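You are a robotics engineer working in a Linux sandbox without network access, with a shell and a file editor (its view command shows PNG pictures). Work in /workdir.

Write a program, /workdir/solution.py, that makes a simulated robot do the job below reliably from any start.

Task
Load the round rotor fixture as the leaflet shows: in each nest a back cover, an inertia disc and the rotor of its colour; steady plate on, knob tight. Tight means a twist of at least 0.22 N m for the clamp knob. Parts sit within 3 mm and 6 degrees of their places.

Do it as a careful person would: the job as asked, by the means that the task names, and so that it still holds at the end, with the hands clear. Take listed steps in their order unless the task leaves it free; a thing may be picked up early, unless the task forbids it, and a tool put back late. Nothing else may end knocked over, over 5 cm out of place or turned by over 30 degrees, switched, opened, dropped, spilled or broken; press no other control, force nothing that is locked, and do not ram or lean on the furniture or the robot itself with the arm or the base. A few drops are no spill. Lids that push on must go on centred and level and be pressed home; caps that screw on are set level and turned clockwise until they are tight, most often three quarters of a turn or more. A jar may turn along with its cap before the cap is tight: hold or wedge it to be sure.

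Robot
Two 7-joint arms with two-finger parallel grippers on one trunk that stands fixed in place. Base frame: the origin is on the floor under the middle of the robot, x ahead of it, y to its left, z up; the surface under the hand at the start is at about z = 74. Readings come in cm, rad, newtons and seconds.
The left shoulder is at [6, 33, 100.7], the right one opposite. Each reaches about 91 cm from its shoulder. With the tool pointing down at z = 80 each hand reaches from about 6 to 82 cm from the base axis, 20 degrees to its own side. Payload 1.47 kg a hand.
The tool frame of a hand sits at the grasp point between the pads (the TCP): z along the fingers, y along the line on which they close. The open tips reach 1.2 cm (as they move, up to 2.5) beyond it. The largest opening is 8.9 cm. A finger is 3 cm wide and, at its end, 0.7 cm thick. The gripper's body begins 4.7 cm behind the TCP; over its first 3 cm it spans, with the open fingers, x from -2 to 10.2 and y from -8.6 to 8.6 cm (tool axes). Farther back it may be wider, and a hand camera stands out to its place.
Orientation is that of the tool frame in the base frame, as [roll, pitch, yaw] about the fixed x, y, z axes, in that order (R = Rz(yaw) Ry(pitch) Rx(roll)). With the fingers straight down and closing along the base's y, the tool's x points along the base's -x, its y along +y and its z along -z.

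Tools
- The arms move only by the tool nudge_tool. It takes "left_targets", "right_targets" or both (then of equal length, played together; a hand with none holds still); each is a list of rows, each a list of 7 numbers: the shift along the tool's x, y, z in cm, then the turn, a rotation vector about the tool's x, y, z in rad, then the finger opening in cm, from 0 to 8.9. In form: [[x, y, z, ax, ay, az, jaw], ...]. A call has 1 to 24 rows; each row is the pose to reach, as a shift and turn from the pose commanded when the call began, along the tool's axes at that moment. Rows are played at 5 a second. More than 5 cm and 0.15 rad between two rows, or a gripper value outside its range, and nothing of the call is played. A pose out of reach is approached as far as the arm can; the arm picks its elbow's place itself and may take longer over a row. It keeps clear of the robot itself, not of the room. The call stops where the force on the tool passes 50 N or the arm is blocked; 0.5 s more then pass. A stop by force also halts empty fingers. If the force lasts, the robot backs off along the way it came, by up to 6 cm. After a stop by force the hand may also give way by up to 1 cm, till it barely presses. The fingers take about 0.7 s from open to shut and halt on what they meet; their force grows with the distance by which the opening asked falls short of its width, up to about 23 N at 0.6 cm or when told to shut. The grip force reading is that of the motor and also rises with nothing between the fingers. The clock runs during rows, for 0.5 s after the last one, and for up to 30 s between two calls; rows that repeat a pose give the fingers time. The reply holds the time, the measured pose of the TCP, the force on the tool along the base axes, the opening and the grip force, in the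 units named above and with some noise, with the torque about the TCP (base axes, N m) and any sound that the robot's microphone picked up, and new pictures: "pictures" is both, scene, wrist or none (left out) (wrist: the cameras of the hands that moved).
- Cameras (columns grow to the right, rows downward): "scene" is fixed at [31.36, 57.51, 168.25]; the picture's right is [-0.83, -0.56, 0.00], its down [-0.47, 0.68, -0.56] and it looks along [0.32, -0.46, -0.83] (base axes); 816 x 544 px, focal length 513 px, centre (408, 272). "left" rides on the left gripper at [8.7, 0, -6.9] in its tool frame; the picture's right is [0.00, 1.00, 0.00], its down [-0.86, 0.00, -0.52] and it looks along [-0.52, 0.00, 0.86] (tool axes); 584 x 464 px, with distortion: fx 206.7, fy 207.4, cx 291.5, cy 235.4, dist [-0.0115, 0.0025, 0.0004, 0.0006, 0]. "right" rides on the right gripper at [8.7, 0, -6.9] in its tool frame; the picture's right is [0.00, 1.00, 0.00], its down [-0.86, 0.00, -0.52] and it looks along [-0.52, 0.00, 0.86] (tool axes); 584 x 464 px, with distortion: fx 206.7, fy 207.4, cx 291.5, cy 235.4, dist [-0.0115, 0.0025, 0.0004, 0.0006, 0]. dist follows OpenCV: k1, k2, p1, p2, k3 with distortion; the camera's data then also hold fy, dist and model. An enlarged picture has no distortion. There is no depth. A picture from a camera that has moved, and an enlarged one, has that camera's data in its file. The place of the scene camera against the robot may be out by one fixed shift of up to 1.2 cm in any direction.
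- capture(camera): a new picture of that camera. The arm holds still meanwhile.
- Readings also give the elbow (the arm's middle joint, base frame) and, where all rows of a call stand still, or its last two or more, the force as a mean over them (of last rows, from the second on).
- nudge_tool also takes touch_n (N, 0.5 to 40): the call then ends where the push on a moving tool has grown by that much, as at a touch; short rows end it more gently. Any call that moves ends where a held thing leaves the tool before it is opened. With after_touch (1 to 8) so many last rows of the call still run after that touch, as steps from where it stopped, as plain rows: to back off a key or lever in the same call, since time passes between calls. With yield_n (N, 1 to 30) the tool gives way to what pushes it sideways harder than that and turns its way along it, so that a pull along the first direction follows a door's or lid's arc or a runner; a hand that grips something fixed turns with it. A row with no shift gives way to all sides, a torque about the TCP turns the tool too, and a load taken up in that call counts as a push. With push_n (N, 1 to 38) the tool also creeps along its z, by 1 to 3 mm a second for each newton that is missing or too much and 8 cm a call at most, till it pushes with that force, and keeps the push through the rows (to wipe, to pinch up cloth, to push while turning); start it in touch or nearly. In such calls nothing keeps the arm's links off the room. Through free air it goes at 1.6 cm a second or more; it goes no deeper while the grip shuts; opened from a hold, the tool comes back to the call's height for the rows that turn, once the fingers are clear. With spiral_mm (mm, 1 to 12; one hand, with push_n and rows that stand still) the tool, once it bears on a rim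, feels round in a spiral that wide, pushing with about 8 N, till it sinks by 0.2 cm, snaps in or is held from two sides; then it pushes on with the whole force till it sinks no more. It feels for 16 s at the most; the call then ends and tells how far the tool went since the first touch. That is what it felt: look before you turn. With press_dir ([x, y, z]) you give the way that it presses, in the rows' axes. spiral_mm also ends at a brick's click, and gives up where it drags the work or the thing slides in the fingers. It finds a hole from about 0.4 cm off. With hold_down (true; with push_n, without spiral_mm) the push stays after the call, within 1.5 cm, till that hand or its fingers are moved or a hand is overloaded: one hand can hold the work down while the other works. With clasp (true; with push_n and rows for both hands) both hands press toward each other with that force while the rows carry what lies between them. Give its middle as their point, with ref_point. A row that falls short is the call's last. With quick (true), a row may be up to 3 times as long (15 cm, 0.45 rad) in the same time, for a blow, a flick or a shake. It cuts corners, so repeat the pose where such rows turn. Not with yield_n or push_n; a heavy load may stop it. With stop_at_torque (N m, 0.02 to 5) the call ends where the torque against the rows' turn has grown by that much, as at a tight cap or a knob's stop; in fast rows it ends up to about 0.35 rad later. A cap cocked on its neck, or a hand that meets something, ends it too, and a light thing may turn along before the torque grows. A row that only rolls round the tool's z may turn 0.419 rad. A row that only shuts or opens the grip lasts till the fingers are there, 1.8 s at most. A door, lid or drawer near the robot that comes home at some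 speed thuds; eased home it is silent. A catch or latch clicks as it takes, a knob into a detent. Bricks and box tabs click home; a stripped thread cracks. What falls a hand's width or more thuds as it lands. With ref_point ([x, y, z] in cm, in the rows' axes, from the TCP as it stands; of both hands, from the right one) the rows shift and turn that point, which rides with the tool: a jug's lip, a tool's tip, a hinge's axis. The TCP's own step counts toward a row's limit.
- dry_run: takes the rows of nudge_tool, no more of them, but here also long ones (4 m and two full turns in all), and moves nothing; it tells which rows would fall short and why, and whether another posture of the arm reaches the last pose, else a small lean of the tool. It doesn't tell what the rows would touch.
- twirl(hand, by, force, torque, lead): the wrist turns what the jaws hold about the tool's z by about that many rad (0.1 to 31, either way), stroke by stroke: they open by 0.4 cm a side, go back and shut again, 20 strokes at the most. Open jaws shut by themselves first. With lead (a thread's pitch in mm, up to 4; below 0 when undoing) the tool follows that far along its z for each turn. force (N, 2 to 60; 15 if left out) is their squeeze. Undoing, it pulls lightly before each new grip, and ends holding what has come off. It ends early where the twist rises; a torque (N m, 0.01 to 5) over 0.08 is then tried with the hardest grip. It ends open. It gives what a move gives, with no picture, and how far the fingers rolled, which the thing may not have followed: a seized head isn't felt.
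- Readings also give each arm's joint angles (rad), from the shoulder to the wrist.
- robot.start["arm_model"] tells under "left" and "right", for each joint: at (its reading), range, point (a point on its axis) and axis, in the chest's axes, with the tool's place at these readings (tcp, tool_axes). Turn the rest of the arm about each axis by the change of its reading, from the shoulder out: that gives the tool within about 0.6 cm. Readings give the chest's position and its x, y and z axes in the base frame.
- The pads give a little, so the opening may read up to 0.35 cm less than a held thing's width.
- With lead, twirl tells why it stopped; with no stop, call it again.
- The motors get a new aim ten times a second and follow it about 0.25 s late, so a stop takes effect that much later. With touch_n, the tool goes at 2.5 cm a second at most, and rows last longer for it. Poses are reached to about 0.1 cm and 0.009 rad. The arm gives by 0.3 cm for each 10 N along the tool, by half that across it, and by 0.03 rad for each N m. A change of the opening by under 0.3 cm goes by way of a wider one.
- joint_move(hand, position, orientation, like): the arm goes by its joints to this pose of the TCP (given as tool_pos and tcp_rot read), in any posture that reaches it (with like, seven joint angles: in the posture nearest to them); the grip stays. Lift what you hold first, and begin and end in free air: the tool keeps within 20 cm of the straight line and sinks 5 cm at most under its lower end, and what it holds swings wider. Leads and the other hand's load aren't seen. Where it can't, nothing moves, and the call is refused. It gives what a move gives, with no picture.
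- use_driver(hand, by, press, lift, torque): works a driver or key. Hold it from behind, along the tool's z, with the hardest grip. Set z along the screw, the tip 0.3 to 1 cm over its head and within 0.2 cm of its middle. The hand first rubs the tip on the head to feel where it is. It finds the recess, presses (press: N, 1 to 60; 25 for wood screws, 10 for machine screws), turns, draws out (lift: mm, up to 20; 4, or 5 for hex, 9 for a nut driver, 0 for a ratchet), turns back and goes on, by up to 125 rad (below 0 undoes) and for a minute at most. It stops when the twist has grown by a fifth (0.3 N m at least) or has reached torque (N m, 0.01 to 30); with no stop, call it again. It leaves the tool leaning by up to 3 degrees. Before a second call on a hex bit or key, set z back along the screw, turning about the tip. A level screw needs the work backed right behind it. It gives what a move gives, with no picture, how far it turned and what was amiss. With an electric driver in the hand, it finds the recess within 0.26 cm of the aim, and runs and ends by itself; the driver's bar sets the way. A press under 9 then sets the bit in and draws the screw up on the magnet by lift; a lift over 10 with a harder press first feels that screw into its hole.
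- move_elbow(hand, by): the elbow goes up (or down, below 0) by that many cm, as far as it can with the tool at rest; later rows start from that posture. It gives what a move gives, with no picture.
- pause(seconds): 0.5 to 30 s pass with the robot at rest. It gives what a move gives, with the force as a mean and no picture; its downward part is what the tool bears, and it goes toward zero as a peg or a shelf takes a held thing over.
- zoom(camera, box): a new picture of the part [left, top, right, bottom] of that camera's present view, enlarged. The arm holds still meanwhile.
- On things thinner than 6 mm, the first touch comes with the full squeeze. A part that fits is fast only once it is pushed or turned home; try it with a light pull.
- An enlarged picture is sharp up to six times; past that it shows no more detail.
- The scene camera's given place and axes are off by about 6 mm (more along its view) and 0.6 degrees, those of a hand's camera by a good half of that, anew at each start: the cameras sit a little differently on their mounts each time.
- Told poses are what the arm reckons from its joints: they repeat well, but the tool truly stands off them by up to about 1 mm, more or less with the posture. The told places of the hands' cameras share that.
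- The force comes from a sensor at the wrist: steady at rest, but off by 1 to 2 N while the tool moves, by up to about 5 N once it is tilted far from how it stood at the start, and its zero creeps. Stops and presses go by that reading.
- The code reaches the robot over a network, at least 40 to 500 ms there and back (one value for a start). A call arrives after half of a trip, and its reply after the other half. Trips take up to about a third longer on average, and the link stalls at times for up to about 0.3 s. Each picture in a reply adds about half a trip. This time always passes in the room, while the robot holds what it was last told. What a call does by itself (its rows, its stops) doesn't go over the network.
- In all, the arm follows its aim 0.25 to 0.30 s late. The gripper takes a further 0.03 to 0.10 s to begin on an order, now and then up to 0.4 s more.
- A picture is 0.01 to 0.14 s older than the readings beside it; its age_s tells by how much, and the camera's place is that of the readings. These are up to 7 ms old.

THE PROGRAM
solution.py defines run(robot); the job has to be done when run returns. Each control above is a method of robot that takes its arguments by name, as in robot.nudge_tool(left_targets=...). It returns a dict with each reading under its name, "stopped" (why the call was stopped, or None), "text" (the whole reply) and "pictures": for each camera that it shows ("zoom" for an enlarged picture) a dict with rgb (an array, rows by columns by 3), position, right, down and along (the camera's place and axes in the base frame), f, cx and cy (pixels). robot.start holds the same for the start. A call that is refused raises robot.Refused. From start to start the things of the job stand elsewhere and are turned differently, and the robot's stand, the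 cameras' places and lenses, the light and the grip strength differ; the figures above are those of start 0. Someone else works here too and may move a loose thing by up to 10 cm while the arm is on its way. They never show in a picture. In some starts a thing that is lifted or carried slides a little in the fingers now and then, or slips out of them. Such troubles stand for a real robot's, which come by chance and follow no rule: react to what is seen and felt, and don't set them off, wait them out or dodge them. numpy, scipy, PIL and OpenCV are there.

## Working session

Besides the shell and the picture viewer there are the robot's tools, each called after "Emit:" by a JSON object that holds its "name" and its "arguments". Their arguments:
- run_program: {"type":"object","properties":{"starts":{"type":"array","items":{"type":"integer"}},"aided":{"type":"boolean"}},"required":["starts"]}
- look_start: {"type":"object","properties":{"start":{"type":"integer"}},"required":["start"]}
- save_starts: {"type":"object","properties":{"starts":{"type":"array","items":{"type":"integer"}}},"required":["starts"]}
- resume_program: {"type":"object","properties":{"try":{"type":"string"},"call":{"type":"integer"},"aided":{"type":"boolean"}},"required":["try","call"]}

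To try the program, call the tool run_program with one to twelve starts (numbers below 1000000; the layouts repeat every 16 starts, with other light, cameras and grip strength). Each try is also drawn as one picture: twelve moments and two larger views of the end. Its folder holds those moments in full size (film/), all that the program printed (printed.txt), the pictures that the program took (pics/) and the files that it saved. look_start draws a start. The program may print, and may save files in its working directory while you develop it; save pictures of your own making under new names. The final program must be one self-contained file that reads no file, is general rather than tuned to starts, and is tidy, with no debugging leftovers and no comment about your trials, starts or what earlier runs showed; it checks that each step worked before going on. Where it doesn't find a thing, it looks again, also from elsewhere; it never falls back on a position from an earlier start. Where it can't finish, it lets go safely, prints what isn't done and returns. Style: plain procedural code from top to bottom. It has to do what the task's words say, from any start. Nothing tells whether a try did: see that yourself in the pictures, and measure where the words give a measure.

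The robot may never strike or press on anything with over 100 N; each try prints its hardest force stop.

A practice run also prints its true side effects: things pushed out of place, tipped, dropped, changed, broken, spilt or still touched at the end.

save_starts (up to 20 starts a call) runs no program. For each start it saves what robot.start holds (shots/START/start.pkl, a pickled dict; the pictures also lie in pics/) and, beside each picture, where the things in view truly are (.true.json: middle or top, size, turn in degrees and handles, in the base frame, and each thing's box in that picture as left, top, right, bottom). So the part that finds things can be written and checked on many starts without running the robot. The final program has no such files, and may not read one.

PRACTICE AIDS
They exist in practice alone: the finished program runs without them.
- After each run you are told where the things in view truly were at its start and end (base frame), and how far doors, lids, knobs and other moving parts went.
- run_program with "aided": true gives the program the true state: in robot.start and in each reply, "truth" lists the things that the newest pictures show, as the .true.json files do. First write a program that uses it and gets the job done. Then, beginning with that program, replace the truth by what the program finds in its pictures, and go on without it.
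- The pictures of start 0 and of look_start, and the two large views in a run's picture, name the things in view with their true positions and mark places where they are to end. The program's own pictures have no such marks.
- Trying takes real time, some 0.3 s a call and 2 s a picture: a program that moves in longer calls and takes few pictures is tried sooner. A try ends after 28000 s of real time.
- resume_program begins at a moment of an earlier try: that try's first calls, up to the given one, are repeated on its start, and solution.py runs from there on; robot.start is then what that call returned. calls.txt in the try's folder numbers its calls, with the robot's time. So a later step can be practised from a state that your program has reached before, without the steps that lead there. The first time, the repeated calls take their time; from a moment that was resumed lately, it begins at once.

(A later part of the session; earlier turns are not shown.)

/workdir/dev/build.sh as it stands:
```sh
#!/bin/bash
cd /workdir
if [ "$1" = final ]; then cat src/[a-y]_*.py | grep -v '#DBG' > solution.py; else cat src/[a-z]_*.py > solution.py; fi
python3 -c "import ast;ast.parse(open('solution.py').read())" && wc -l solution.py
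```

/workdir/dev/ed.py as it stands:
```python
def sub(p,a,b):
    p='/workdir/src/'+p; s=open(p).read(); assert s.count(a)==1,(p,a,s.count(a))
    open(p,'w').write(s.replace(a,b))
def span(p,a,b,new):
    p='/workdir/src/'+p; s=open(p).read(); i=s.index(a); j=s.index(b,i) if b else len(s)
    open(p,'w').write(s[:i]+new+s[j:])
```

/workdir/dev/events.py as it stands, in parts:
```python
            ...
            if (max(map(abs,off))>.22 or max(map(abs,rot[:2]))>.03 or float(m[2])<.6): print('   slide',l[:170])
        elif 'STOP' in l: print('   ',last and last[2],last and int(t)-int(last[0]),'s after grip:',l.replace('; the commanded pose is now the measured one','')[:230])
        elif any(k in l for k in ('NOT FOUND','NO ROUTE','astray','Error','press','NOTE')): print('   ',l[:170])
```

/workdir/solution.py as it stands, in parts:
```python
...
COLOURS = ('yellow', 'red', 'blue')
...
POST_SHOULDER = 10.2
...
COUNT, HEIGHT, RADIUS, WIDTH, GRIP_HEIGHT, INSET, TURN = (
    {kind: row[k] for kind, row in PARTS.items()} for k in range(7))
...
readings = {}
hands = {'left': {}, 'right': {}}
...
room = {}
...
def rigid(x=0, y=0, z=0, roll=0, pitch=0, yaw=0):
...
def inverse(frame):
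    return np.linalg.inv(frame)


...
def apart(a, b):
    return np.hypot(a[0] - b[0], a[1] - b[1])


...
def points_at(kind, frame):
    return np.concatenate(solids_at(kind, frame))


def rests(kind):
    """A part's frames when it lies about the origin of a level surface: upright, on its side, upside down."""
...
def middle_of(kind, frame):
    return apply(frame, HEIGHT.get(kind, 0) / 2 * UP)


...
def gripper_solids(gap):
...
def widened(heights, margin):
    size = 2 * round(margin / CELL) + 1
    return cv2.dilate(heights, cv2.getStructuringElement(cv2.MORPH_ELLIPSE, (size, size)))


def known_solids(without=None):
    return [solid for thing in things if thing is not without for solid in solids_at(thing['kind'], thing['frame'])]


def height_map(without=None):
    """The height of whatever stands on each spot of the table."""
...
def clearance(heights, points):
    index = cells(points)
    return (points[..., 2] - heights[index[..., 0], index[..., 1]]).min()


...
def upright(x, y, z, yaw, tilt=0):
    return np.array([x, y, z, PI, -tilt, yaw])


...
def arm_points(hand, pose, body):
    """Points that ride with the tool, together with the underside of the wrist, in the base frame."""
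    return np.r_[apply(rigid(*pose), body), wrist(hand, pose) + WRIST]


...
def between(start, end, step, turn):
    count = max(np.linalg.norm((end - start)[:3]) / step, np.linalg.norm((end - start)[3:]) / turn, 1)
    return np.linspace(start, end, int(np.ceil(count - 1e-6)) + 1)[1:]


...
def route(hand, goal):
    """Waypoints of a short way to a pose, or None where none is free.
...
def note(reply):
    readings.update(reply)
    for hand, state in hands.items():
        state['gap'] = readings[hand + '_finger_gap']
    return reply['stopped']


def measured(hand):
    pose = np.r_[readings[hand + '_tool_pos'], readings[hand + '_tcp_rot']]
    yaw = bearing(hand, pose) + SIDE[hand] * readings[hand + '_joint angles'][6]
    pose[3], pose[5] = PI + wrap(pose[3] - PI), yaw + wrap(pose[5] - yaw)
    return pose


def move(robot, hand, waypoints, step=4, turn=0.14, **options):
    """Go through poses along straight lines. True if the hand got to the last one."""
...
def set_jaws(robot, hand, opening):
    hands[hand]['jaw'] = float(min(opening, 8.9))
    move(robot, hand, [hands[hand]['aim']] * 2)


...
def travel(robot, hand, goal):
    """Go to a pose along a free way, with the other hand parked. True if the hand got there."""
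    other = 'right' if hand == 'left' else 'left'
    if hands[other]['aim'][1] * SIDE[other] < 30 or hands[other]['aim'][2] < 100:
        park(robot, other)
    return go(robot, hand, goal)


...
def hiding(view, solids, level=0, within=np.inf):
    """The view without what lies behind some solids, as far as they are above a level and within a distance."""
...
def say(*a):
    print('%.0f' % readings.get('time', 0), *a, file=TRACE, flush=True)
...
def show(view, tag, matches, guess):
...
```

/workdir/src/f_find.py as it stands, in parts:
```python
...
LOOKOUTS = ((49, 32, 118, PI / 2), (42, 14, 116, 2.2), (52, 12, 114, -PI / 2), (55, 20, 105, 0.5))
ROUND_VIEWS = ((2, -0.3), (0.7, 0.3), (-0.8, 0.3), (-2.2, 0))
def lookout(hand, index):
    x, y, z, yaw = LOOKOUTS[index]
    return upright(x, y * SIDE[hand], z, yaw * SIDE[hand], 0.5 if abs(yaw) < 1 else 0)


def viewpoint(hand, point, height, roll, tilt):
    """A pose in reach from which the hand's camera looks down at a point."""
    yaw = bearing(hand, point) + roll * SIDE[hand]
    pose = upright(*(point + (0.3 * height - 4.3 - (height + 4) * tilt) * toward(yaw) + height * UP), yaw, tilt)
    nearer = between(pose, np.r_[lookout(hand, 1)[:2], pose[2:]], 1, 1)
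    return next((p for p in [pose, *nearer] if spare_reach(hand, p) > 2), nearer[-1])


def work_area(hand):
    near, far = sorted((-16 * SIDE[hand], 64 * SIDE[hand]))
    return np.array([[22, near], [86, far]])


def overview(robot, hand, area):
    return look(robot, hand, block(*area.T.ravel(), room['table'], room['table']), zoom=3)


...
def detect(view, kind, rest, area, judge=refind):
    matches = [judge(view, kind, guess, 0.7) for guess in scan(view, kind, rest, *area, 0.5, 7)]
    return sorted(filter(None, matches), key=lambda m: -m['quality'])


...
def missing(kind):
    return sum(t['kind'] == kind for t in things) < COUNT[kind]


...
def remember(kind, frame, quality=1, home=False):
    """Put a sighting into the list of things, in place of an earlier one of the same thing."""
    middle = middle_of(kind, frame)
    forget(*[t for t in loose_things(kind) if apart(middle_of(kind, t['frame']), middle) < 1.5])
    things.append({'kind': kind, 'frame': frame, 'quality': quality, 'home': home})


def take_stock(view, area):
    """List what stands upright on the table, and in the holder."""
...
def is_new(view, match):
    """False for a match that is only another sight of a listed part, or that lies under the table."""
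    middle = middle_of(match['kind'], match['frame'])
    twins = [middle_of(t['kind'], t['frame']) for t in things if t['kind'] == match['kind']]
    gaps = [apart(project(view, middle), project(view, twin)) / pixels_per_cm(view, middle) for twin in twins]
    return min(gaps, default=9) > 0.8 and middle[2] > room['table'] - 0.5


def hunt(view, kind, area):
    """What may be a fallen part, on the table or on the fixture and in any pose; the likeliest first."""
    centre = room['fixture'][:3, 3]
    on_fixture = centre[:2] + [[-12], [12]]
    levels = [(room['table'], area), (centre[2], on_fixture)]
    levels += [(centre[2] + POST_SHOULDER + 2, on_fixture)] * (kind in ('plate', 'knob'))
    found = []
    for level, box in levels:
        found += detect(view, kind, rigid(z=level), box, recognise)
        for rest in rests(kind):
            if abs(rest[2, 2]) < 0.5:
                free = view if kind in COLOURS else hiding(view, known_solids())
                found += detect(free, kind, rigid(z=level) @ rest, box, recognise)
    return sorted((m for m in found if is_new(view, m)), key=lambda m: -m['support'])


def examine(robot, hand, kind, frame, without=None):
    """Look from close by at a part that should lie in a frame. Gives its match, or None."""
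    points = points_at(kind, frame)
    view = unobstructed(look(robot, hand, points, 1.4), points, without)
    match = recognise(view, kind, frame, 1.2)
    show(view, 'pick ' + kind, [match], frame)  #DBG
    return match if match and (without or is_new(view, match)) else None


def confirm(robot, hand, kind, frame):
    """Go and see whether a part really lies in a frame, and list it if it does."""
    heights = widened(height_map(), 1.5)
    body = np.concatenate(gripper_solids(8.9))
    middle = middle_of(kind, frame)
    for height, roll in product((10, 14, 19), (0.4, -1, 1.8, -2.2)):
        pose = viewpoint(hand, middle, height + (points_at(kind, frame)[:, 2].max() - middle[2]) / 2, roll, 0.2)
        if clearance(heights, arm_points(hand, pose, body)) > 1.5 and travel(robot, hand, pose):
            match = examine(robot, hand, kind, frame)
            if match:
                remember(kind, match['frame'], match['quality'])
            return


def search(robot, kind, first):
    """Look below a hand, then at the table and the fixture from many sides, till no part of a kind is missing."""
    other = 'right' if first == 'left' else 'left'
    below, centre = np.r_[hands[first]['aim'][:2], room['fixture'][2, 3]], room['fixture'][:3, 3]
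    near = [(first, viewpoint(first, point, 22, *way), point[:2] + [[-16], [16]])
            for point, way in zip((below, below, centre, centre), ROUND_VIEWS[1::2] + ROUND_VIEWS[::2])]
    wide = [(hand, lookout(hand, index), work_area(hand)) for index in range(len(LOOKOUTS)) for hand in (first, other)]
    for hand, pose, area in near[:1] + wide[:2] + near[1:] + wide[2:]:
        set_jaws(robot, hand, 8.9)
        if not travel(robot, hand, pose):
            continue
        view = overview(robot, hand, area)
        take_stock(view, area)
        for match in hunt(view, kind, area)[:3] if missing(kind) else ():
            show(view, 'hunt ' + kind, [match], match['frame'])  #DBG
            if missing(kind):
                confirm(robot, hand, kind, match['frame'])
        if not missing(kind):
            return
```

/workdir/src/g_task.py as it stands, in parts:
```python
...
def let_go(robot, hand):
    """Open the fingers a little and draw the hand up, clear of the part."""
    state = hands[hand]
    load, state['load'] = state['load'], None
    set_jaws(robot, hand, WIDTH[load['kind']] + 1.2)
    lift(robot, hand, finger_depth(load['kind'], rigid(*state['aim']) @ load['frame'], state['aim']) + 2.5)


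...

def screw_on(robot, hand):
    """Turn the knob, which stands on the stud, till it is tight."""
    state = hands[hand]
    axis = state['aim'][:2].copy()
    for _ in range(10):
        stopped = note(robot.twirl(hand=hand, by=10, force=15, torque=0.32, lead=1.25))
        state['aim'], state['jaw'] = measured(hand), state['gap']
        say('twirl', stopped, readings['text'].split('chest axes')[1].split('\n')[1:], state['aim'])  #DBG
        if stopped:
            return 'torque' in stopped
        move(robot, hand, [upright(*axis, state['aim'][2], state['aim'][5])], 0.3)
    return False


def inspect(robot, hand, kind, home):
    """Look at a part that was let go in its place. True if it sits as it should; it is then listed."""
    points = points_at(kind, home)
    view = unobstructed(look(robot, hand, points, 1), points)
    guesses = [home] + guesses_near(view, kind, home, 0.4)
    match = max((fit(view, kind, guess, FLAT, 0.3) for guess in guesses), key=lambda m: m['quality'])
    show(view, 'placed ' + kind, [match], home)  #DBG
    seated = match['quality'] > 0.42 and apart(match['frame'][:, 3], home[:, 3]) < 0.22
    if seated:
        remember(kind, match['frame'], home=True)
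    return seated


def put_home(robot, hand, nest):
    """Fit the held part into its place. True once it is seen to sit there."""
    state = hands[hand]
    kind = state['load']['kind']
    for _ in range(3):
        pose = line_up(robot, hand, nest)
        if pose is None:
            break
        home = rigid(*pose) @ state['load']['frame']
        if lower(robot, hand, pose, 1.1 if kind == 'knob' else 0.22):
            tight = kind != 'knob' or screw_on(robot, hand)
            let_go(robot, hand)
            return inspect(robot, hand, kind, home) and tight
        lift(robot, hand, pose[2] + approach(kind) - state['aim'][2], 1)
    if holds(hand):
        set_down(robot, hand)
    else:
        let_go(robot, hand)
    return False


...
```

View /tmp/a.png

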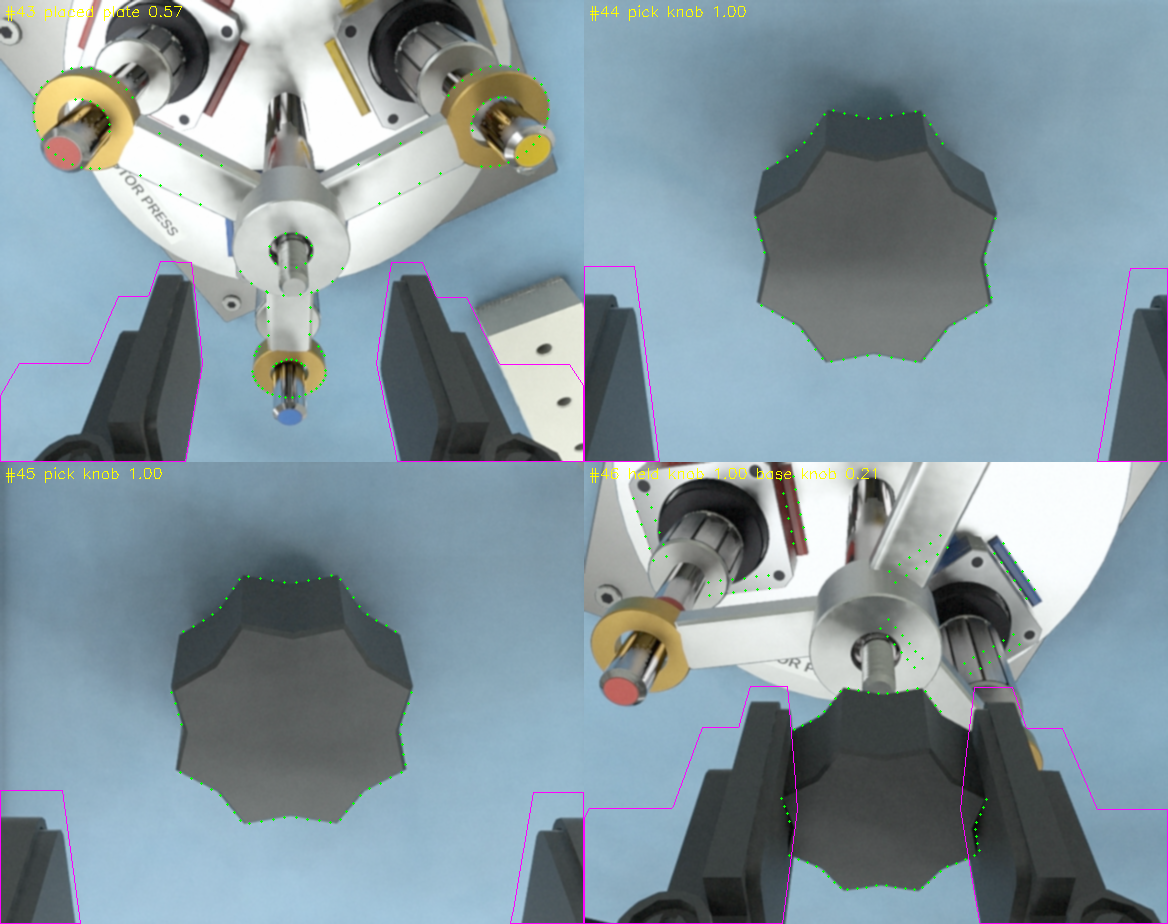

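```bash
cd /workdir; cat > /tmp/e.py <<'EOF'
exec(open('/workdir/dev/ed.py').read())
span('f_find.py','def hunt(','def examine(','''def spread(a, b):
    """How far apart the middles of two matches are."""
    return np.linalg.norm(middle_of(a['kind'], a['frame']) - middle_of(b['kind'], b['frame']))


def hunt(view, kind, area):
    """What may be a fallen part, on the table or on the fixture and in any pose; the likeliest first."""
    centre = room['fixture'][:3, 3]
    on_fixture = centre[:2] + [[-12], [12]]
    levels = [(room['table'], area), (centre[2], on_fixture)]
    levels += [(centre[2] + POST_SHOULDER + 2, on_fixture)] * (kind in ('plate', 'knob'))
    found = []
    for level, box in levels:
        found += detect(view, kind, rigid(z=level), box, recognise)
        for rest in rests(kind):
            if abs(rest[2, 2]) < 0.5:
                free = view if kind in COLOURS else hiding(view, known_solids())
                found += detect(free, kind, rigid(z=level) @ rest, box, recognise)
    found = sorted((m for m in found if is_new(view, m)), key=lambda m: -m['support'])
    return [m for k, m in enumerate(found) if all(spread(m, better) > 1.5 for better in found[:k])]


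''')
span('f_find.py','def confirm(',None,'''def confirm(robot, hand, kind, frame):
    """Go and see whether a part really lies in a frame, and list it if two views from close by agree."""
    heights = widened(height_map(), 1.5)
    body = np.concatenate(gripper_solids(8.9))
    middle = middle_of(kind, frame)
    top = (points_at(kind, frame)[:, 2].max() - middle[2]) / 2
    sightings, misses = [], 0
    for roll in (0.4, -1.2, 1.9, -2.3):
        poses = [viewpoint(hand, middle, top + height, roll, 0.2) for height in (10, 14, 19, 24)]
        pose = next((p for p in poses if clearance(heights, arm_points(hand, p, body)) > 1.5), None)
        if pose is None or not travel(robot, hand, pose):
            continue
        match = examine(robot, hand, kind, frame)
        if match and match['quality'] > 0.6:
            if any(spread(match, earlier) < 0.7 for earlier in sightings):
                match = max(sightings + [match], key=lambda m: m['support'])
                remember(kind, match['frame'], match['quality'])
                return
            sightings.append(match)
        else:
            misses += 1
        if misses > 1 + len(sightings):
            return


def search(robot, kind, first):
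    """Look below a hand, then at the table and the fixture from many sides, till no part of a kind is missing."""
    other = 'right' if first == 'left' else 'left'
    below, centre = np.r_[hands[first]['aim'][:2], room['fixture'][2, 3]], room['fixture'][:3, 3]
    near = [(first, viewpoint(first, point, 22, *way), point[:2] + [[-16], [16]])
            for point, way in zip((below, below, centre, centre), ROUND_VIEWS[1::2] + ROUND_VIEWS[::2])]
    wide = [(hand, lookout(hand, index), work_area(hand)) for index in range(len(LOOKOUTS)) for hand in (first, other)]
    leads = []
    for hand, pose, area in near[:1] + wide[:2] + near[1:] + wide[2:]:
        set_jaws(robot, hand, 8.9)
        if not travel(robot, hand, pose):
            continue
        view = overview(robot, hand, area)
        take_stock(view, area)
        fresh = hunt(view, kind, area) if missing(kind) else []
        leads += fresh
        for match in fresh[:4]:
            show(view, 'hunt ' + kind, [match], match['frame'])  #DBG
            if missing(kind) and sum(lead['support'] for lead in leads if spread(lead, match) < 1.2) > 45:
                leads = [lead for lead in leads if spread(lead, match) >= 1.2]
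                confirm(robot, hand, kind, match['frame'])
        if not missing(kind):
            return
''')
span('g_task.py','def screw_on(','def inspect(','''def screw_on(robot, hand, pose):
    """Turn the knob, which stands on the stud, till it is tight at a pose, and let it go. False if it fell off."""
    state = hands[hand]
    for _ in range(12):
        stopped = note(robot.twirl(hand=hand, by=10, force=15, torque=0.32, lead=1.25)) or ''
        state['aim'], state['jaw'] = measured(hand), state['gap']
        say('twirl', stopped, readings['text'].split('chest axes')[1].split('\\n')[1:], state['aim'])  #DBG
        tight = 'torque' in stopped and state['aim'][2] < pose[2] + 0.4
        if tight or 'nothing' in stopped:
            let_go(robot, hand)
            return tight
        move(robot, hand, [upright(*pose[:2], *state['aim'][[2, 5]])], 0.3)
    let_go(robot, hand)
    raise RuntimeError('the knob does not go tight')


''')
sub('g_task.py','''            tight = kind != 'knob' or screw_on(robot, hand)
            let_go(robot, hand)
            return inspect(robot, hand, kind, home) and tight
''','''            if kind != 'knob':
                let_go(robot, hand)
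                return inspect(robot, hand, kind, home)
            tight = screw_on(robot, hand, pose)
            if tight and not inspect(robot, hand, kind, home):
                raise RuntimeError('the knob is tight but is not seen in its place')
            return tight
''')
EOF
python3 /tmp/e.py
cat > dev/drops.py <<'EOF'

# dev only: open the fingers on the way, to practise the recovery
import random
RNG = random.Random()
DROPS = {}
plain_go, plain_ready = go, get_ready
def get_ready(robot):
    seed = int(abs(robot.start['left_tool_pos'][0] * 1000 + robot.start['right_tool_pos'][2] * 77))
    RNG.seed(seed + DROP_SEED)
    for kind, chance, low, high in DROP_PLAN:
        if RNG.random() < chance:
            DROPS[RNG.choice(COLOURS) if kind == 'rotor' else kind] = [RNG.randrange(3) if kind in ('cover', 'disc') else 0, RNG.uniform(low, high)]
    say('drops planned', DROPS)
    plain_ready(robot)
def go(robot, hand, goal):
    state = hands[hand]
    kind = state['load'] and state['load']['kind']
    if kind not in DROPS or apart(goal, room['fixture'][:, 3]) > 10:
        return plain_go(robot, hand, goal)
    DROPS[kind][0] -= 1
    if DROPS[kind][0] >= 0:
        return plain_go(robot, hand, goal)
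    share = DROPS.pop(kind)[1]
    corners = [state['aim']] + route(hand, goal)
    poses = np.concatenate([between(a, b, 2.5, 0.14) for a, b in zip(corners, corners[1:])])
    k = min(int(share * len(poses)), len(poses) - 1)
    if k > 10: move(robot, hand, poses[:k - 10], 2.6, 0.145)
    batch = list(poses[max(k - 10, 0):k + 3])
    batch += [batch[-1]] * 2
    shifts = [inverse(rigid(*state['aim'])) @ rigid(*pose) for pose in batch]
    rows = [np.r_[s[:3, 3], Rotation.from_matrix(s[:3, :3]).as_rotvec(), 0 if j < min(k, 10) - 1 else WIDTH[kind] + 0.7].tolist() for j, s in enumerate(shifts)]
    note(robot.nudge_tool(**{hand + '_targets': rows}))
    say('NOTE dropped', kind, 'share %.2f' % share, 'at', (rigid(*poses[k]) @ state['load']['frame'])[:3, 3].round(1), 'fixture', room['fixture'][:3, 3].round(1))
    state['aim'] = measured(hand)
    set_jaws(robot, hand, 0)
    return False
EOF
dev/build.sh; cat >> solution.py <<'EOF'
DROP_SEED = 1
DROP_PLAN = [('cover', .35, .6, 1), ('disc', .35, .6, 1), ('rotor', .2, .1, 1), ('plate', .8, .1, 1), ('knob', .9, .1, 1)]
EOF
cat dev/drops.py >> solution.py; python3 -c "import ast;ast.parse(open('solution.py').read())"
```

```text
1452 solution.py
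```

Emit:
{"name": "run_program", "arguments": {"starts": [1,3,4,6,7,8,13,14,15,18], "aided": true}}

```text
start 1: the program ran to its end; ended at 935 s after 374 calls; force stops 0; side effects: none; picture: runs/022_start1/film.png
truly, at the start (base frame, cm): small back cover middle [57.2, 14.2, 74.9], turned -102.0 degrees; small inertia disc middle [39.6, 3.9, 74.7], turned 141.0 degrees; red banded short rotor middle [65.7, -41.0, 80.8], turned -104.0 degrees; small back cover middle [42.4, 14.3, 74.9], turned -84.0 degrees; small inertia disc middle [67.9, 21.2, 74.7], turned -87.0 degrees; yellow banded short rotor middle [68.6, -29.4, 80.8], turned -104.0 degrees; small back cover middle [38.9, 39.5, 74.9], turned -162.0 degrees; small inertia disc middle [63.3, 38.2, 74.7], turned 128.0 degrees; blue banded short rotor middle [67.1, -35.2, 80.8], turned -104.0 degrees; steady plate middle [44.3, -38.5, 75.1], turned -119.0 degrees; clamp knob middle [43.4, -17.6, 75.2], turned -68.0 degrees
truly, at the end (base frame, cm): small back cover middle [65.1, -4.4, 77.5], turned -90.0 degrees; small inertia disc middle [55.3, 1.3, 78.6], turned -177.0 degrees; red banded short rotor middle [55.3, 1.3, 83.2], turned -75.0 degrees; small back cover middle [55.2, 1.3, 77.5], turned -60.0 degrees; small inertia disc middle [55.3, -10.2, 78.6], turned 167.0 degrees; yellow banded short rotor middle [65.1, -4.4, 83.2], turned -109.0 degrees; small back cover middle [55.3, -10.2, 77.5], turned 150.0 degrees; small inertia disc middle [65.1, -4.4, 78.6], turned 154.0 degrees; blue banded short rotor middle [55.3, -10.2, 83.2], turned -76.0 degrees; steady plate middle [60.2, -4.5, 87.9], turned -90.0 degrees; clamp knob middle [58.5, -4.5, 90.2], turned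 70.0 degrees
The fixture is loaded and the knob is tight.
55 views; 16 plans; 1 presses; 1 stops; 0 not found

start 3: the program ran to its end; ended at 585 s after 324 calls; force stops 0; side effects: none; picture: runs/022_start3/film.png
truly, at the start (base frame, cm): small back cover middle [52.7, 20.4, 74.9], turned -72.0 degrees; small inertia disc middle [42.1, 5.7, 74.7], turned -45.0 degrees; red banded short rotor middle [70.1, -34.1, 80.8], turned -82.0 degrees; small back cover middle [43.2, 18.9, 74.9], turned -112.0 degrees; small inertia disc middle [63.5, 20.9, 74.7], turned -109.0 degrees; yellow banded short rotor middle [68.5, -22.2, 80.8], turned -82.0 degrees; small back cover middle [49.3, 32.2, 74.9], turned -88.0 degrees; small inertia disc middle [63.5, 39.3, 74.7], turned 121.0 degrees; blue banded short rotor middle [69.3, -28.1, 80.8], turned -82.0 degrees; steady plate middle [36.9, -12.8, 75.1], turned 145.0 degrees; clamp knob middle [48.5, -36.0, 75.2], turned 3.0 degrees; short rotor holder middle [69.3, -28.1, 75.4], turned -82.0 degrees
truly, at the end (base frame, cm): small back cover middle [55.2, 6.3, 77.5], turned 30.0 degrees; small inertia disc middle [42.1, 5.7, 74.7], turned -45.0 degrees; red banded short rotor middle [70.1, -34.1, 80.8], turned -82.0 degrees; small back cover middle [34.0, 4.0, 74.9], turned 90.0 degrees; small inertia disc middle [63.5, 20.9, 74.7], turned -109.0 degrees; yellow banded short rotor middle [68.5, -22.2, 80.8], turned -82.0 degrees; small back cover middle [65.2, 0.5, 77.5], turned -90.0 degrees; small inertia disc middle [63.5, 39.3, 74.7], turned 121.0 degrees; blue banded short rotor middle [69.3, -28.1, 80.8], turned -82.0 degrees; steady plate middle [36.9, -12.8, 75.1],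 turned 145.0 degrees; clamp knob middle [48.5, -36.0, 75.2], turned 3.0 degrees
Stopped: a part would not go in. Not done: cover in the blue nest, disc in the yellow nest, disc in the red nest, disc in the blue nest, yellow rotor, red rotor, blue rotor, steady plate, clamp knob.
The hands are not clear: the left hand finds no way out.
35 views; 18 plans; 0 presses; 20 stops; 0 not found

start 4: the program ran to its end; ended at 1167 s after 425 calls; force stops 0; side effects: none; picture: runs/022_start4/film.png
truly, at the start (base frame, cm): small back cover middle [52.2, 18.3, 74.9], turned -62.0 degrees; small inertia disc middle [64.2, 17.7, 74.7], turned -61.0 degrees; red banded short rotor middle [70.2, -34.1, 80.8], turned -88.0 degrees; small back cover middle [68.3, 27.1, 74.9], turned -148.0 degrees; small inertia disc middle [71.9, 18.1, 74.7], turned -59.0 degrees; yellow banded short rotor middle [69.7, -22.1, 80.8], turned -88.0 degrees; small back cover middle [51.7, 43.1, 74.9], turned 128.0 degrees; small inertia disc middle [54.4, 32.9, 74.7], turned -17.0 degrees; blue banded short rotor middle [70.0, -28.1, 80.8], turned -88.0 degrees; steady plate middle [34.4, -25.7, 75.1], turned 127.0 degrees; clamp knob middle [54.2, -42.6, 75.2], turned 173.0 degrees
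truly, at the end (base frame, cm): small back cover middle [55.2, -5.3, 77.5], turned -120.0 degrees; small inertia disc middle [55.3, -5.3, 78.6], turned -141.0 degrees; red banded short rotor middle [55.2, 6.1, 83.2], turned -142.0 degrees; small back cover middle [55.2, 6.2, 77.5], turned -60.0 degrees; small inertia disc middle [55.1, 6.1, 78.6], turned -24.0 degrees; yellow banded short rotor middle [65.2, 0.5, 83.2], turned -100.0 degrees; small back cover middle [65.2, 0.5, 77.5], turned 90.0 degrees; small inertia disc middle [65.2, 0.6, 78.6], turned -46.0 degrees; blue banded short rotor middle [55.2, -5.3, 83.2], turned -63.0 degrees; steady plate middle [57.7, -0.9, 87.9], turned 150.0 degrees; clamp knob middle [58.5, 0.5, 90.2], turned -150.0 degrees
The fixture is loaded and the knob is tight.
66 views; 15 plans; 0 presses; 0 stops; 2 not found

start 6: the program ran to its end; ended at 526 s after 280 calls; force stops 0; side effects: none; picture: runs/022_start6/film.png
truly, at the start (base frame, cm): small back cover middle [54.0, 13.2, 74.9], turned -92.0 degrees; small inertia disc middle [67.6, 14.6, 74.7], turned -59.0 degrees; red banded short rotor middle [73.7, -38.7, 80.8], turned -103.0 degrees; small back cover middle [54.8, 23.9, 74.9], turned 113.0 degrees; small inertia disc middle [66.5, 27.3, 74.7], turned -97.0 degrees; yellow banded short rotor middle [76.4, -27.0, 80.8], turned -103.0 degrees; small back cover middle [72.4, 38.4, 74.9], turned -176.0 degrees; small inertia disc middle [49.4, 39.2, 74.7], turned 154.0 degrees; blue banded short rotor middle [75.0, -32.8, 80.8], turned -103.0 degrees; steady plate middle [55.2, -24.8, 75.1], turned 106.0 degrees; clamp knob middle [56.1, -49.8, 75.2], turned -138.0 degrees
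truly, at the end (base frame, cm): small back cover middle [70.1, -4.5, 77.5], turned 180.0 degrees; small inertia disc middle [70.1, -4.5, 78.6], turned 6.0 degrees; red banded short rotor middle [60.2, 1.2, 83.2], turned -135.0 degrees; small back cover middle [60.3, -10.2, 77.5], turned -30.0 degrees; small inertia disc middle [60.3, -10.2, 78.6], turned 174.0 degrees; yellow banded short rotor middle [70.1, -4.4, 83.2], turned -103.0 degrees; small back cover middle [60.2, 1.2, 77.5], turned -60.0 degrees; small inertia disc middle [60.2, 1.2, 78.6], turned 123.0 degrees; blue banded short rotor middle [60.2, -10.2, 83.2], turned -69.0 degrees; steady plate middle [62.7, -5.9, 87.9], turned 150.0 degrees; clamp knob middle [66.0, -28.0, 75.7], turned -180.0 degrees
Stopped: no hand can take a part up. Not done: clamp knob.
45 views; 14 plans; 0 presses; 0 stops; 0 not found

start 7: the program ran to its end; ended at 748 s after 298 calls; force stops 0; side effects: none; picture: runs/022_start7/film.png
truly, at the start (base frame, cm): small back cover middle [54.4, 9.2, 74.9], turned 22.0 degrees; small inertia disc middle [74.3, 12.3, 74.7], turned -162.0 degrees; red banded short rotor middle [67.2, -38.1, 80.8], turned -70.0 degrees; small back cover middle [63.9, 8.9, 74.9], turned -65.0 degrees; small inertia disc middle [66.1, 20.6, 74.7], turned -70.0 degrees; yellow banded short rotor middle [63.1, -26.8, 80.8], turned -70.0 degrees; small back cover middle [63.7, 30.6, 74.9], turned 16.0 degrees; small inertia disc middle [42.1, 28.3, 74.7], turned -139.0 degrees; blue banded short rotor middle [65.2, -32.4, 80.8], turned -70.0 degrees; steady plate middle [40.5, -31.5, 75.1], turned 54.0 degrees; clamp knob middle [69.8, -49.1, 75.2], turned 30.0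 degrees
truly, at the end (base frame, cm): small back cover middle [70.1, -9.5, 77.5], turned 0.0 degrees; small inertia disc middle [60.2, -15.2, 78.6], turned -136.0 degrees; red banded short rotor middle [60.2, -3.9, 83.2], turned -38.0 degrees; small back cover middle [60.2, -15.2, 77.5], turned -120.0 degrees; small inertia disc middle [60.2, -3.9, 78.6], turned 29.0 degrees; yellow banded short rotor middle [70.2, -9.5, 83.2], turned -22.0 degrees; small back cover middle [60.2, -3.8, 77.5], turned 120.0 degrees; small inertia disc middle [70.1, -9.5, 78.6], turned -155.0 degrees; blue banded short rotor middle [60.2, -15.2, 83.2], turned -51.0 degrees; steady plate middle [62.7, -10.9, 87.9], turned 150.0 degrees; clamp knob middle [63.5, -9.5, 90.2], turned 21.0 degrees
The fixture is loaded and the knob is tight.
46 views; 13 plans; 0 presses; 0 stops; 0 not found

start 8: the program ran to its end; ended at 550 s after 285 calls; force stops 0; side effects: none; picture: runs/022_start8/film.png
truly, at the start (base frame, cm): small back cover middle [51.7, 13.6, 74.9], turned -92.0 degrees; small inertia disc middle [45.7, -10.8, 74.7], turned 175.0 degrees; red banded short rotor middle [76.0, -35.3, 80.8], turned -70.0 degrees; small back cover middle [66.2, 13.9, 74.9], turned -130.0 degrees; small inertia disc middle [74.4, 25.3, 74.7], turned -119.0 degrees; yellow banded short rotor middle [71.9, -24.0, 80.8], turned -70.0 degrees; small back cover middle [59.4, 32.2, 74.9], turned -100.0 degrees; small inertia disc middle [77.2, 34.1, 74.7], turned 170.0 degrees; blue banded short rotor middle [74.0, -29.6, 80.8], turned -70.0 degrees; steady plate middle [44.9, -25.9, 75.1], turned 68.0 degrees; clamp knob middle [59.8, -20.6, 75.2], turned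 -92.0 degrees
truly, at the end (base frame, cm): small back cover middle [70.2, -4.5, 77.5], turned -180.0 degrees; small inertia disc middle [70.2, -4.4, 78.6], turned 180.0 degrees; red banded short rotor middle [60.3, 1.2, 83.2], turned -44.0 degrees; small back cover middle [60.2, -10.2, 77.5], turned 150.0 degrees; small inertia disc middle [60.3, 1.1, 78.6], turned -29.0 degrees; yellow banded short rotor middle [70.2, -4.5, 83.2], turned -30.0 degrees; small back cover middle [60.2, 1.2, 77.5], turned 30.0 degrees; small inertia disc middle [60.2, -10.2, 78.6], turned 19.0 degrees; blue banded short rotor middle [60.2, -10.2, 83.2], turned -45.0 degrees; steady plate middle [62.7, -5.9, 87.9], turned 150.0 degrees; clamp knob middle [77.9, -11.0, 75.2], turned -179.0 degrees
Stopped: no hand can take a part up. Not done: clamp knob.
46 views; 12 plans; 0 presses; 0 stops; 0 not found

start 13: the program ran to its end; ended at 789 s after 324 calls; force stops 0; side effects: none; picture: runs/022_start13/film.png
truly, at the start (base frame, cm): small back cover middle [52.0, 25.5, 74.9], turned 116.0 degrees; small inertia disc middle [69.6, 29.6, 74.7], turned 63.0 degrees; red banded short rotor middle [63.1, -24.8, 80.8], turned -107.0 degrees; small back cover middle [58.5, 38.3, 74.9], turned -85.0 degrees; small inertia disc middle [45.3, 37.3, 74.7], turned 107.0 degrees; yellow banded short rotor middle [66.6, -13.3, 80.8], turned -107.0 degrees; small back cover middle [47.5, 48.7, 74.9], turned -24.0 degrees; small inertia disc middle [57.2, 48.1, 74.7], turned -103.0 degrees; blue banded short rotor middle [64.9, -19.1, 80.8], turned -107.0 degrees; steady plate middle [38.3, -15.4, 75.1], turned -46.0 degrees; clamp knob middle [53.0,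 -32.6, 75.2], turned 144.0 degrees
truly, at the end (base frame, cm): small back cover middle [55.2, -0.2, 77.5], turned -30.0 degrees; small inertia disc middle [55.2, -0.3, 78.6], turned -27.0 degrees; red banded short rotor middle [55.2, 11.2, 83.2], turned -74.0 degrees; small back cover middle [55.3, 11.2, 77.5], turned 30.0 degrees; small inertia disc middle [55.2, 11.2, 78.6], turned -162.0 degrees; yellow banded short rotor middle [65.2, 5.5, 83.2], turned -112.0 degrees; small back cover middle [65.2, 5.5, 77.5], turned 0.0 degrees; small inertia disc middle [65.2, 5.5, 78.6], turned 113.0 degrees; blue banded short rotor middle [55.2, -0.3, 83.2], turned -90.0 degrees; steady plate middle [57.7, 7.0, 87.9], turned 30.0 degrees; clamp knob middle [58.5, 5.5, 90.2], turned 164.0 degrees
The fixture is loaded and the knob is tight.
51 views; 14 plans; 0 presses; 0 stops; 0 not found

start 14: the program ran to its end; ended at 1431 s after 592 calls; force stops 0; side effects: none; picture: runs/022_start14/film.png
truly, at the start (base frame, cm): small back cover middle [44.2, 17.5, 74.9], turned -108.0 degrees; small inertia disc middle [75.9, -3.2, 74.7], turned -90.0 degrees; red banded short rotor middle [66.2, -34.6, 80.8], turned -70.0 degrees; small back cover middle [59.6, 21.9, 74.9], turned -135.0 degrees; small inertia disc middle [68.7, 20.4, 74.7], turned 95.0 degrees; yellow banded short rotor middle [62.1, -23.4, 80.8], turned -70.0 degrees; small back cover middle [65.4, 41.5, 74.9], turned 26.0 degrees; small inertia disc middle [61.3, 33.2, 74.7], turned 58.0 degrees; blue banded short rotor middle [64.1, -29.0, 80.8], turned -70.0 degrees; steady plate middle [34.8, -8.1, 75.1], turned 12.0 degrees; clamp knob middle [48.5, -49.5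, 75.2], turned 33.0 degrees
truly, at the end (base frame, cm): small back cover middle [55.1, -5.2, 77.5], turned 150.0 degrees; small inertia disc middle [55.1, -5.2, 78.6], turned -84.0 degrees; red banded short rotor middle [55.2, 6.2, 83.2], turned 8.0 degrees; small back cover middle [55.2, 6.2, 77.5], turned 30.0 degrees; small inertia disc middle [55.2, 6.2, 78.6], turned -168.0 degrees; yellow banded short rotor middle [65.2, 0.6, 83.2], turned -25.0 degrees; small back cover middle [65.2, 0.6, 77.5], turned 0.0 degrees; small inertia disc middle [65.2, 0.6, 78.6], turned 29.0 degrees; blue banded short rotor middle [55.1, -5.2, 83.2], turned -47.0 degrees; steady plate middle [57.7, 2.0, 87.9], turned 30.0 degrees; clamp knob middle [50.0, -15.6, 75.7], turned 150.0 degrees
Stopped: a part would not go in. Not done: clamp knob.
90 views; 26 plans; 1 presses; 0 stops; 13 not found

start 15: the program ran to its end; ended at 403 s after 195 calls; force stops 0; side effects: none; picture: runs/022_start15/film.png
truly, at the start (base frame, cm): small back cover middle [58.3, 20.0, 74.9], turned -76.0 degrees; small inertia disc middle [43.1, 16.0, 74.7], turned -151.0 degrees; red banded short rotor middle [71.0, -36.3, 80.8], turned -75.0 degrees; small back cover middle [70.9, 29.4, 74.9], turned -81.0 degrees; small inertia disc middle [76.0, 11.7, 74.7], turned -125.0 degrees; yellow banded short rotor middle [68.0, -24.7, 80.8], turned -75.0 degrees; small back cover middle [60.0, 39.3, 74.9], turned -157.0 degrees; small inertia disc middle [49.8, 32.6, 74.7], turned 136.0 degrees; blue banded short rotor middle [69.5, -30.5, 80.8], turned -75.0 degrees; steady plate middle [43.4, -25.4, 75.1], turned -96.0 degrees; clamp knob middle [54.9, -31.5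, 75.2], turned -32.0 degrees
truly, at the end (base frame, cm): small back cover middle [55.2, -10.2, 77.5], turned 150.0 degrees; small inertia disc middle [55.2, 1.2, 78.6], turned -40.0 degrees; red banded short rotor middle [71.0, -36.3, 80.8], turned -75.0 degrees; small back cover middle [55.2, 1.2, 77.5], turned 30.0 degrees; small inertia disc middle [55.2, -10.1, 78.6], turned -103.0 degrees; yellow banded short rotor middle [71.0, -14.1, 75.6], turned 92.0 degrees; small back cover middle [65.1, -4.4, 77.5], turned -180.0 degrees; small inertia disc middle [65.1, -4.4, 78.6], turned 105.0 degrees; blue banded short rotor middle [69.5, -30.5, 80.8], turned -75.0 degrees; steady plate middle [43.4, -25.4, 75.1], turned -96.0 degrees; clamp knob middle [54.9, -31.5, 75.2], turned -32.0 degrees
Stopped: no hand can take a part up. Not done: yellow rotor, red rotor, blue rotor, steady plate, clamp knob.
34 views; 8 plans; 0 presses; 0 stops; 1 not found

start 18: the program ran to its end; ended at 893 s after 414 calls; force stops 0; side effects: none; picture: runs/022_start18/film.png
truly, at the start (base frame, cm): small back cover middle [57.2, 15.0, 74.9], turned -78.0 degrees; small inertia disc middle [77.1, 7.1, 74.7], turned 101.0 degrees; red banded short rotor middle [69.8, -36.0, 80.8], turned -99.0 degrees; small back cover middle [62.2, 27.2, 74.9], turned 72.0 degrees; small inertia disc middle [68.5, 13.5, 74.7], turned -82.0 degrees; yellow banded short rotor middle [71.6, -24.2, 80.8], turned -99.0 degrees; small back cover middle [60.9, 41.7, 74.9], turned -160.0 degrees; small inertia disc middle [71.9, 31.3, 74.7], turned 147.0 degrees; blue banded short rotor middle [70.7, -30.1, 80.8], turned -99.0 degrees; steady plate middle [50.9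, -26.7, 75.1], turned -168.0 degrees; clamp knob middle [42.0, -39.5, 75.2], turned 14.0 degrees
truly, at the end (base frame, cm): small back cover middle [70.2, -4.5, 77.5], turned -90.0 degrees; small inertia disc middle [60.2, -10.2, 78.6], turned 34.0 degrees; red banded short rotor middle [60.2, 1.1, 83.2], turned -128.0 degrees; small back cover middle [60.2, -10.2, 77.5], turned -30.0 degrees; small inertia disc middle [60.2, 1.1, 78.6], turned 19.0 degrees; yellow banded short rotor middle [70.2, -4.5, 83.2], turned -101.0 degrees; small back cover middle [60.2, 1.2, 77.5], turned -60.0 degrees; small inertia disc middle [70.2, -4.5, 78.6], turned -149.0 degrees; blue banded short rotor middle [60.2, -10.2, 83.2], turned -71.0 degrees; steady plate middle [65.2, -4.5, 87.9], turned -90.0 degrees; clamp knob middle [63.5, -4.5, 90.2], turned -157.0 degrees
The fixture is loaded and the knob is tight.
62 views; 21 plans; 0 presses; 3 stops; 0 not found
```

```bash
cd /workdir; grep -h "NOTE" runs/022*/trace.txt | cut -c1-120; echo; sed -n '/NOTE/,$p' runs/022_start3/trace.txt | sed 's/; the commanded pose is now the measured one//' | cut -c1-250 | head -50
```

```text
139 NOTE dropped cover share 0.74 at [69.9  8.6 81.4] fixture [58.5 -4.5 76.6]
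323 NOTE dropped disc share 0.69 at [58.7  6.8 79.7] fixture [58.5 -4.5 76.6]
542 NOTE dropped plate share 0.53 at [ 58.  -24.   86.8] fixture [58.5 -4.5 76.6]
609 NOTE dropped knob share 0.68 at [50.2 -9.5 93.7] fixture [58.5 -4.5 76.6]
235 NOTE dropped disc share 0.92 at [65.1  5.5 79.8] fixture [58.5  5.5 76.7]
497 NOTE dropped plate share 0.22 at [38.5 -5.3 77.1] fixture [58.5  5.5 76.7]
566 NOTE dropped knob share 0.23 at [ 56.3 -18.9  77.1] fixture [58.5  5.5 76.7]
139 NOTE dropped cover share 0.94 at [65.1  0.6 79.9] fixture [58.5  0.6 76.6]
532 NOTE dropped knob share 0.71 at [ 52.7 -15.7  93.7] fixture [58.5  0.6 76.6]
359 NOTE dropped yellow share 0.70 at [ 66.  -10.6  85.2] fixture [58.4 -4.4 76.8]
480 NOTE dropped plate share 0.25 at [ 62.1 -19.   79.5] fixture [63.5 -4.5 76.6]
564 NOTE dropped knob share 0.70 at [ 63.9 -21.6  93.7] fixture [63.5 -4.5 76.6]
175 NOTE dropped cover share 0.89 at [55.1  6.3 81.5] fixture [58.5  0.6 76.7]
279 NOTE dropped disc share 1.00 at [55.2  6.2 79.8] fixture [58.5  0.5 76.7]
577 NOTE dropped red share 0.90 at [55.   3.9 85.4] fixture [58.5  0.5 76.7]
848 NOTE dropped plate share 0.53 at [ 52.  -18.   86.9] fixture [58.5  0.5 76.7]
942 NOTE dropped knob share 0.35 at [ 57.7 -20.5  77.1] fixture [58.5  0.5 76.7]
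463 NOTE dropped knob share 0.45 at [ 62.8 -22.6  79.5] fixture [63.6 -4.3 76.6]
489 NOTE dropped plate share 0.31 at [ 45.6 -14.3  77. ] fixture [63.5 -9.4 76.6]
429 NOTE dropped plate share 0.23 at [ 46.2 -15.1  77. ] fixture [63.6 -4.4 76.7]
495 NOTE dropped knob share 0.90 at [63.6 -6.7 93.8] fixture [63.6 -4.4 76.7]

175 NOTE dropped cover share 0.89 at [55.1  6.3 81.5] fixture [58.5  0.6 76.7]
181 go left [49.499  5.508 98.679  3.142 -0.3    0.205] via [55.  7. 99.] [52.  6. 99.] [49.  6. 99.]
187   seen disc [42.061  5.735 74.068] 1 q 1.00
187   seen cover [52.651 20.415 74.07 ] 18 q 0.99
187   seen disc [63.409 20.985 74.068] -1 q 0.98
187   #14 hunt cover q 0.67 at [54.52  7.83 77.07] off [ 0. -0.  0.] [ 0.  0. -0.] ERR [-0.11  0.09  0.06]
187 go left [50.568  8.008 88.655  3.142 -0.2   -0.08 ] via [49.  6. 99.] [50.  7. 99.] [51.  8. 99.]
213   #15 pick cover q 0.78 at [54.53  7.79 77.07] off [-0.01 -0.04 -0.  ] [-0.    -0.001 -0.005] ERR [-0.11  0.05  0.05]
213 go left [55.026 11.692 88.655  3.142 -0.2   -1.68 ] via [51.  8. 89.] [53. 10. 89.] [55. 12. 89.]
219   #16 pick cover q 0.88 at [54.55  7.84 77.07] off [ 0.03 -0.   -0.01] [-0.     0.     0.001] ERR [-0.09  0.1   0.05]
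219   #14 hunt cover q 0.58 at [55.18 -4.78 77.72] off [0. 0. 0.] [-0. -0.  0.] ERR [-10.02  -5.25  -0.68]
219 checkpoint 90
219 === plan cover 1 left [54.678  7.55  79.827  3.139 -0.784 -1.18 ] direct False cost 20.7 theta 0.96
221 go left [54.678  7.55  85.107  3.139 -0.784 -1.18 ] via [55. 12. 89.] [55. 10. 89.] [55.  8. 89.]
225   #17 pick cover q 0.82 at [54.52  7.84 77.06] off [-0.03  0.01 -0.01] [-0.    -0.001 -0.006] ERR [-0.12  0.09  0.05]
231 gripped cover left gap 5.71 err [ 0.009  0.026 -0.053] [-1.1, 0.7, 0.2]
232 go left [41.843 15.908 80.156  3.142 -0.957  0.528] via [55.  8. 83.] [48. 12. 83.] [42. 16. 83.]
243 lower cover 0 [ 0.107  0.002 -0.086] [-1.3, 0.1, 0.7] 5.71
243 set down cover [41.843 15.908 76.856  3.142 -0.957  0.528] True
246 checkpoint 103
246 === plan cover 1 left [53.079 20.555 76.89   3.142  0.     0.316] direct True cost 3.1 theta 0.00
247 go left [53.079 20.555 81.57   3.142  0.     0.316] via [42. 16. 82.] [47. 18. 82.] [53. 21. 82.]
251   #18 pick cover q 0.96 at [52.69 20.36 74.06] off [ 0.02 -0.07 -0.01] [ 0. -0. -0.] ERR [-0.01 -0.04  0.06]
256 gripped cover left gap 5.68 err [-0.011  0.012  0.03 ] [-0.6, 0.3, 0.0]
258 go left [54.924  6.682 81.332  3.143 -0.     2.099] via [53. 21. 84.] [54. 14. 84.] [55.  7. 84.]
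264   #19 held cover q 0.88 at [55.1   6.31 78.43] off [ 0.04 -0.02  0.02] [ 0.002 -0.001  0.002] ERR [0.   0.01 0.03]
264   #19 base cover q 0.30 at [58.48  0.58 76.68] off [ 0.02 -0.    0.  ] [0.    0.    0.001] 
264 line up cover [ 0.005 -0.052 -0.019 -0.002  0.001 -0.002]
269 lower cover 0 [0.022 0.01  0.007] [-0.5, 0.0, 0.7] 5.68
273   #20 placed cover q 0.84 at [55.19  6.31 76.67] off [ 0.01 -0.04 -0.02] [ 0.    -0.     0.004] ERR [-0.01  0.01  0.07]
273 checkpoint 121
273 === plan cover 2 left [42.331 15.611 76.804  3.147 -0.002 -1.05 ] direct True cost 2.0 theta 0.00
275 go left [42.331 15.611 81.507  3.147 -0.002 -1.05 ] via [55.  7. 83.] [49. 11. 83.] [42. 16. 83.]
283   #21 pick cover q 0.93 at [42.12 16.05 74.02] off [0.02 0.05 0.03] [0.    0.    0.007] ERR [-0.09  0.05  0.02]
288 gripped cover left gap 5.71 err [ 0.004  0.011 -0.026] [-0.2, 0.0, 0.0]
290 go left [54.945 -5.548 81.302  3.142  0.004 -2.096] via [42. 16. 80.] [40.  0. 80.] [40.  0. 84.] [55. -6. 84.]
293 STOP left None [54.945 -5.548 81.302  3.142  0.004 -2.096] [-14.715   5.448   2.988   0.005  -0.004   0.52 ] [-1.3, 0.0, -1.2]
293 go left [33.995  3.533 80.192  3.143  0.004 -1.575] via [40. -0. 84.] [37.  2. 84.] [34.  4. 84.]
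300 lower cover 0 [-0.025 -0.013 -0.042] [-0.2, 1.0, 0.5] 5.71
300 set down cover [33.995  3.533 76.892  3.143  0.004 -1.575] True
302 checkpoint 136
302 === plan cover 2 left [33.975  3.537 76.846  3.142  0.001 -1.572] direct True cost 2.6 theta 0.00
304 go left [33.975  3.537 81.534  3.142  0.001 -1.572] via [34.  4. 82.] [34.  4. 82.] [34.  4. 82.]
307   #22 pick cover q 0.93 at [33.98  3.96 74.03] off [0.03 0.   0.01] [-0.    -0.    -0.001] ERR [-0.02  0.06  0.03]
312 gripped cover left gap 5.71 err [ 0.045  0.017 -0.003] [-0.5, 0.4, 0.0]
313 go left [54.96  -5.518 81.314  3.144 -0.003 -2.088] via [34.  4. 80.] [40.  0. 80.] [40.  0. 84.] [55. -6. 84.]
315 STOP left None [54.96  -5.518 81.314  3.144 -0.003 -2.088] [-17.71    7.098  -1.404  -0.001   0.001   0.381] [-0.5, -0.1, -1.1]
315 go left [33.993  3.567 80.205  3.145 -0.003 -1.567] via [37.  2. 80.] [36.  3. 80.] [34.  4. 80.]
321 lower cover 0 [ 0.007 -0.017 -0.035] [-0.4, 0.3, 0.4] 5.71
321 set down cover [33.993  3.567 76.905  3.145 -0.003 -1.567] True
```

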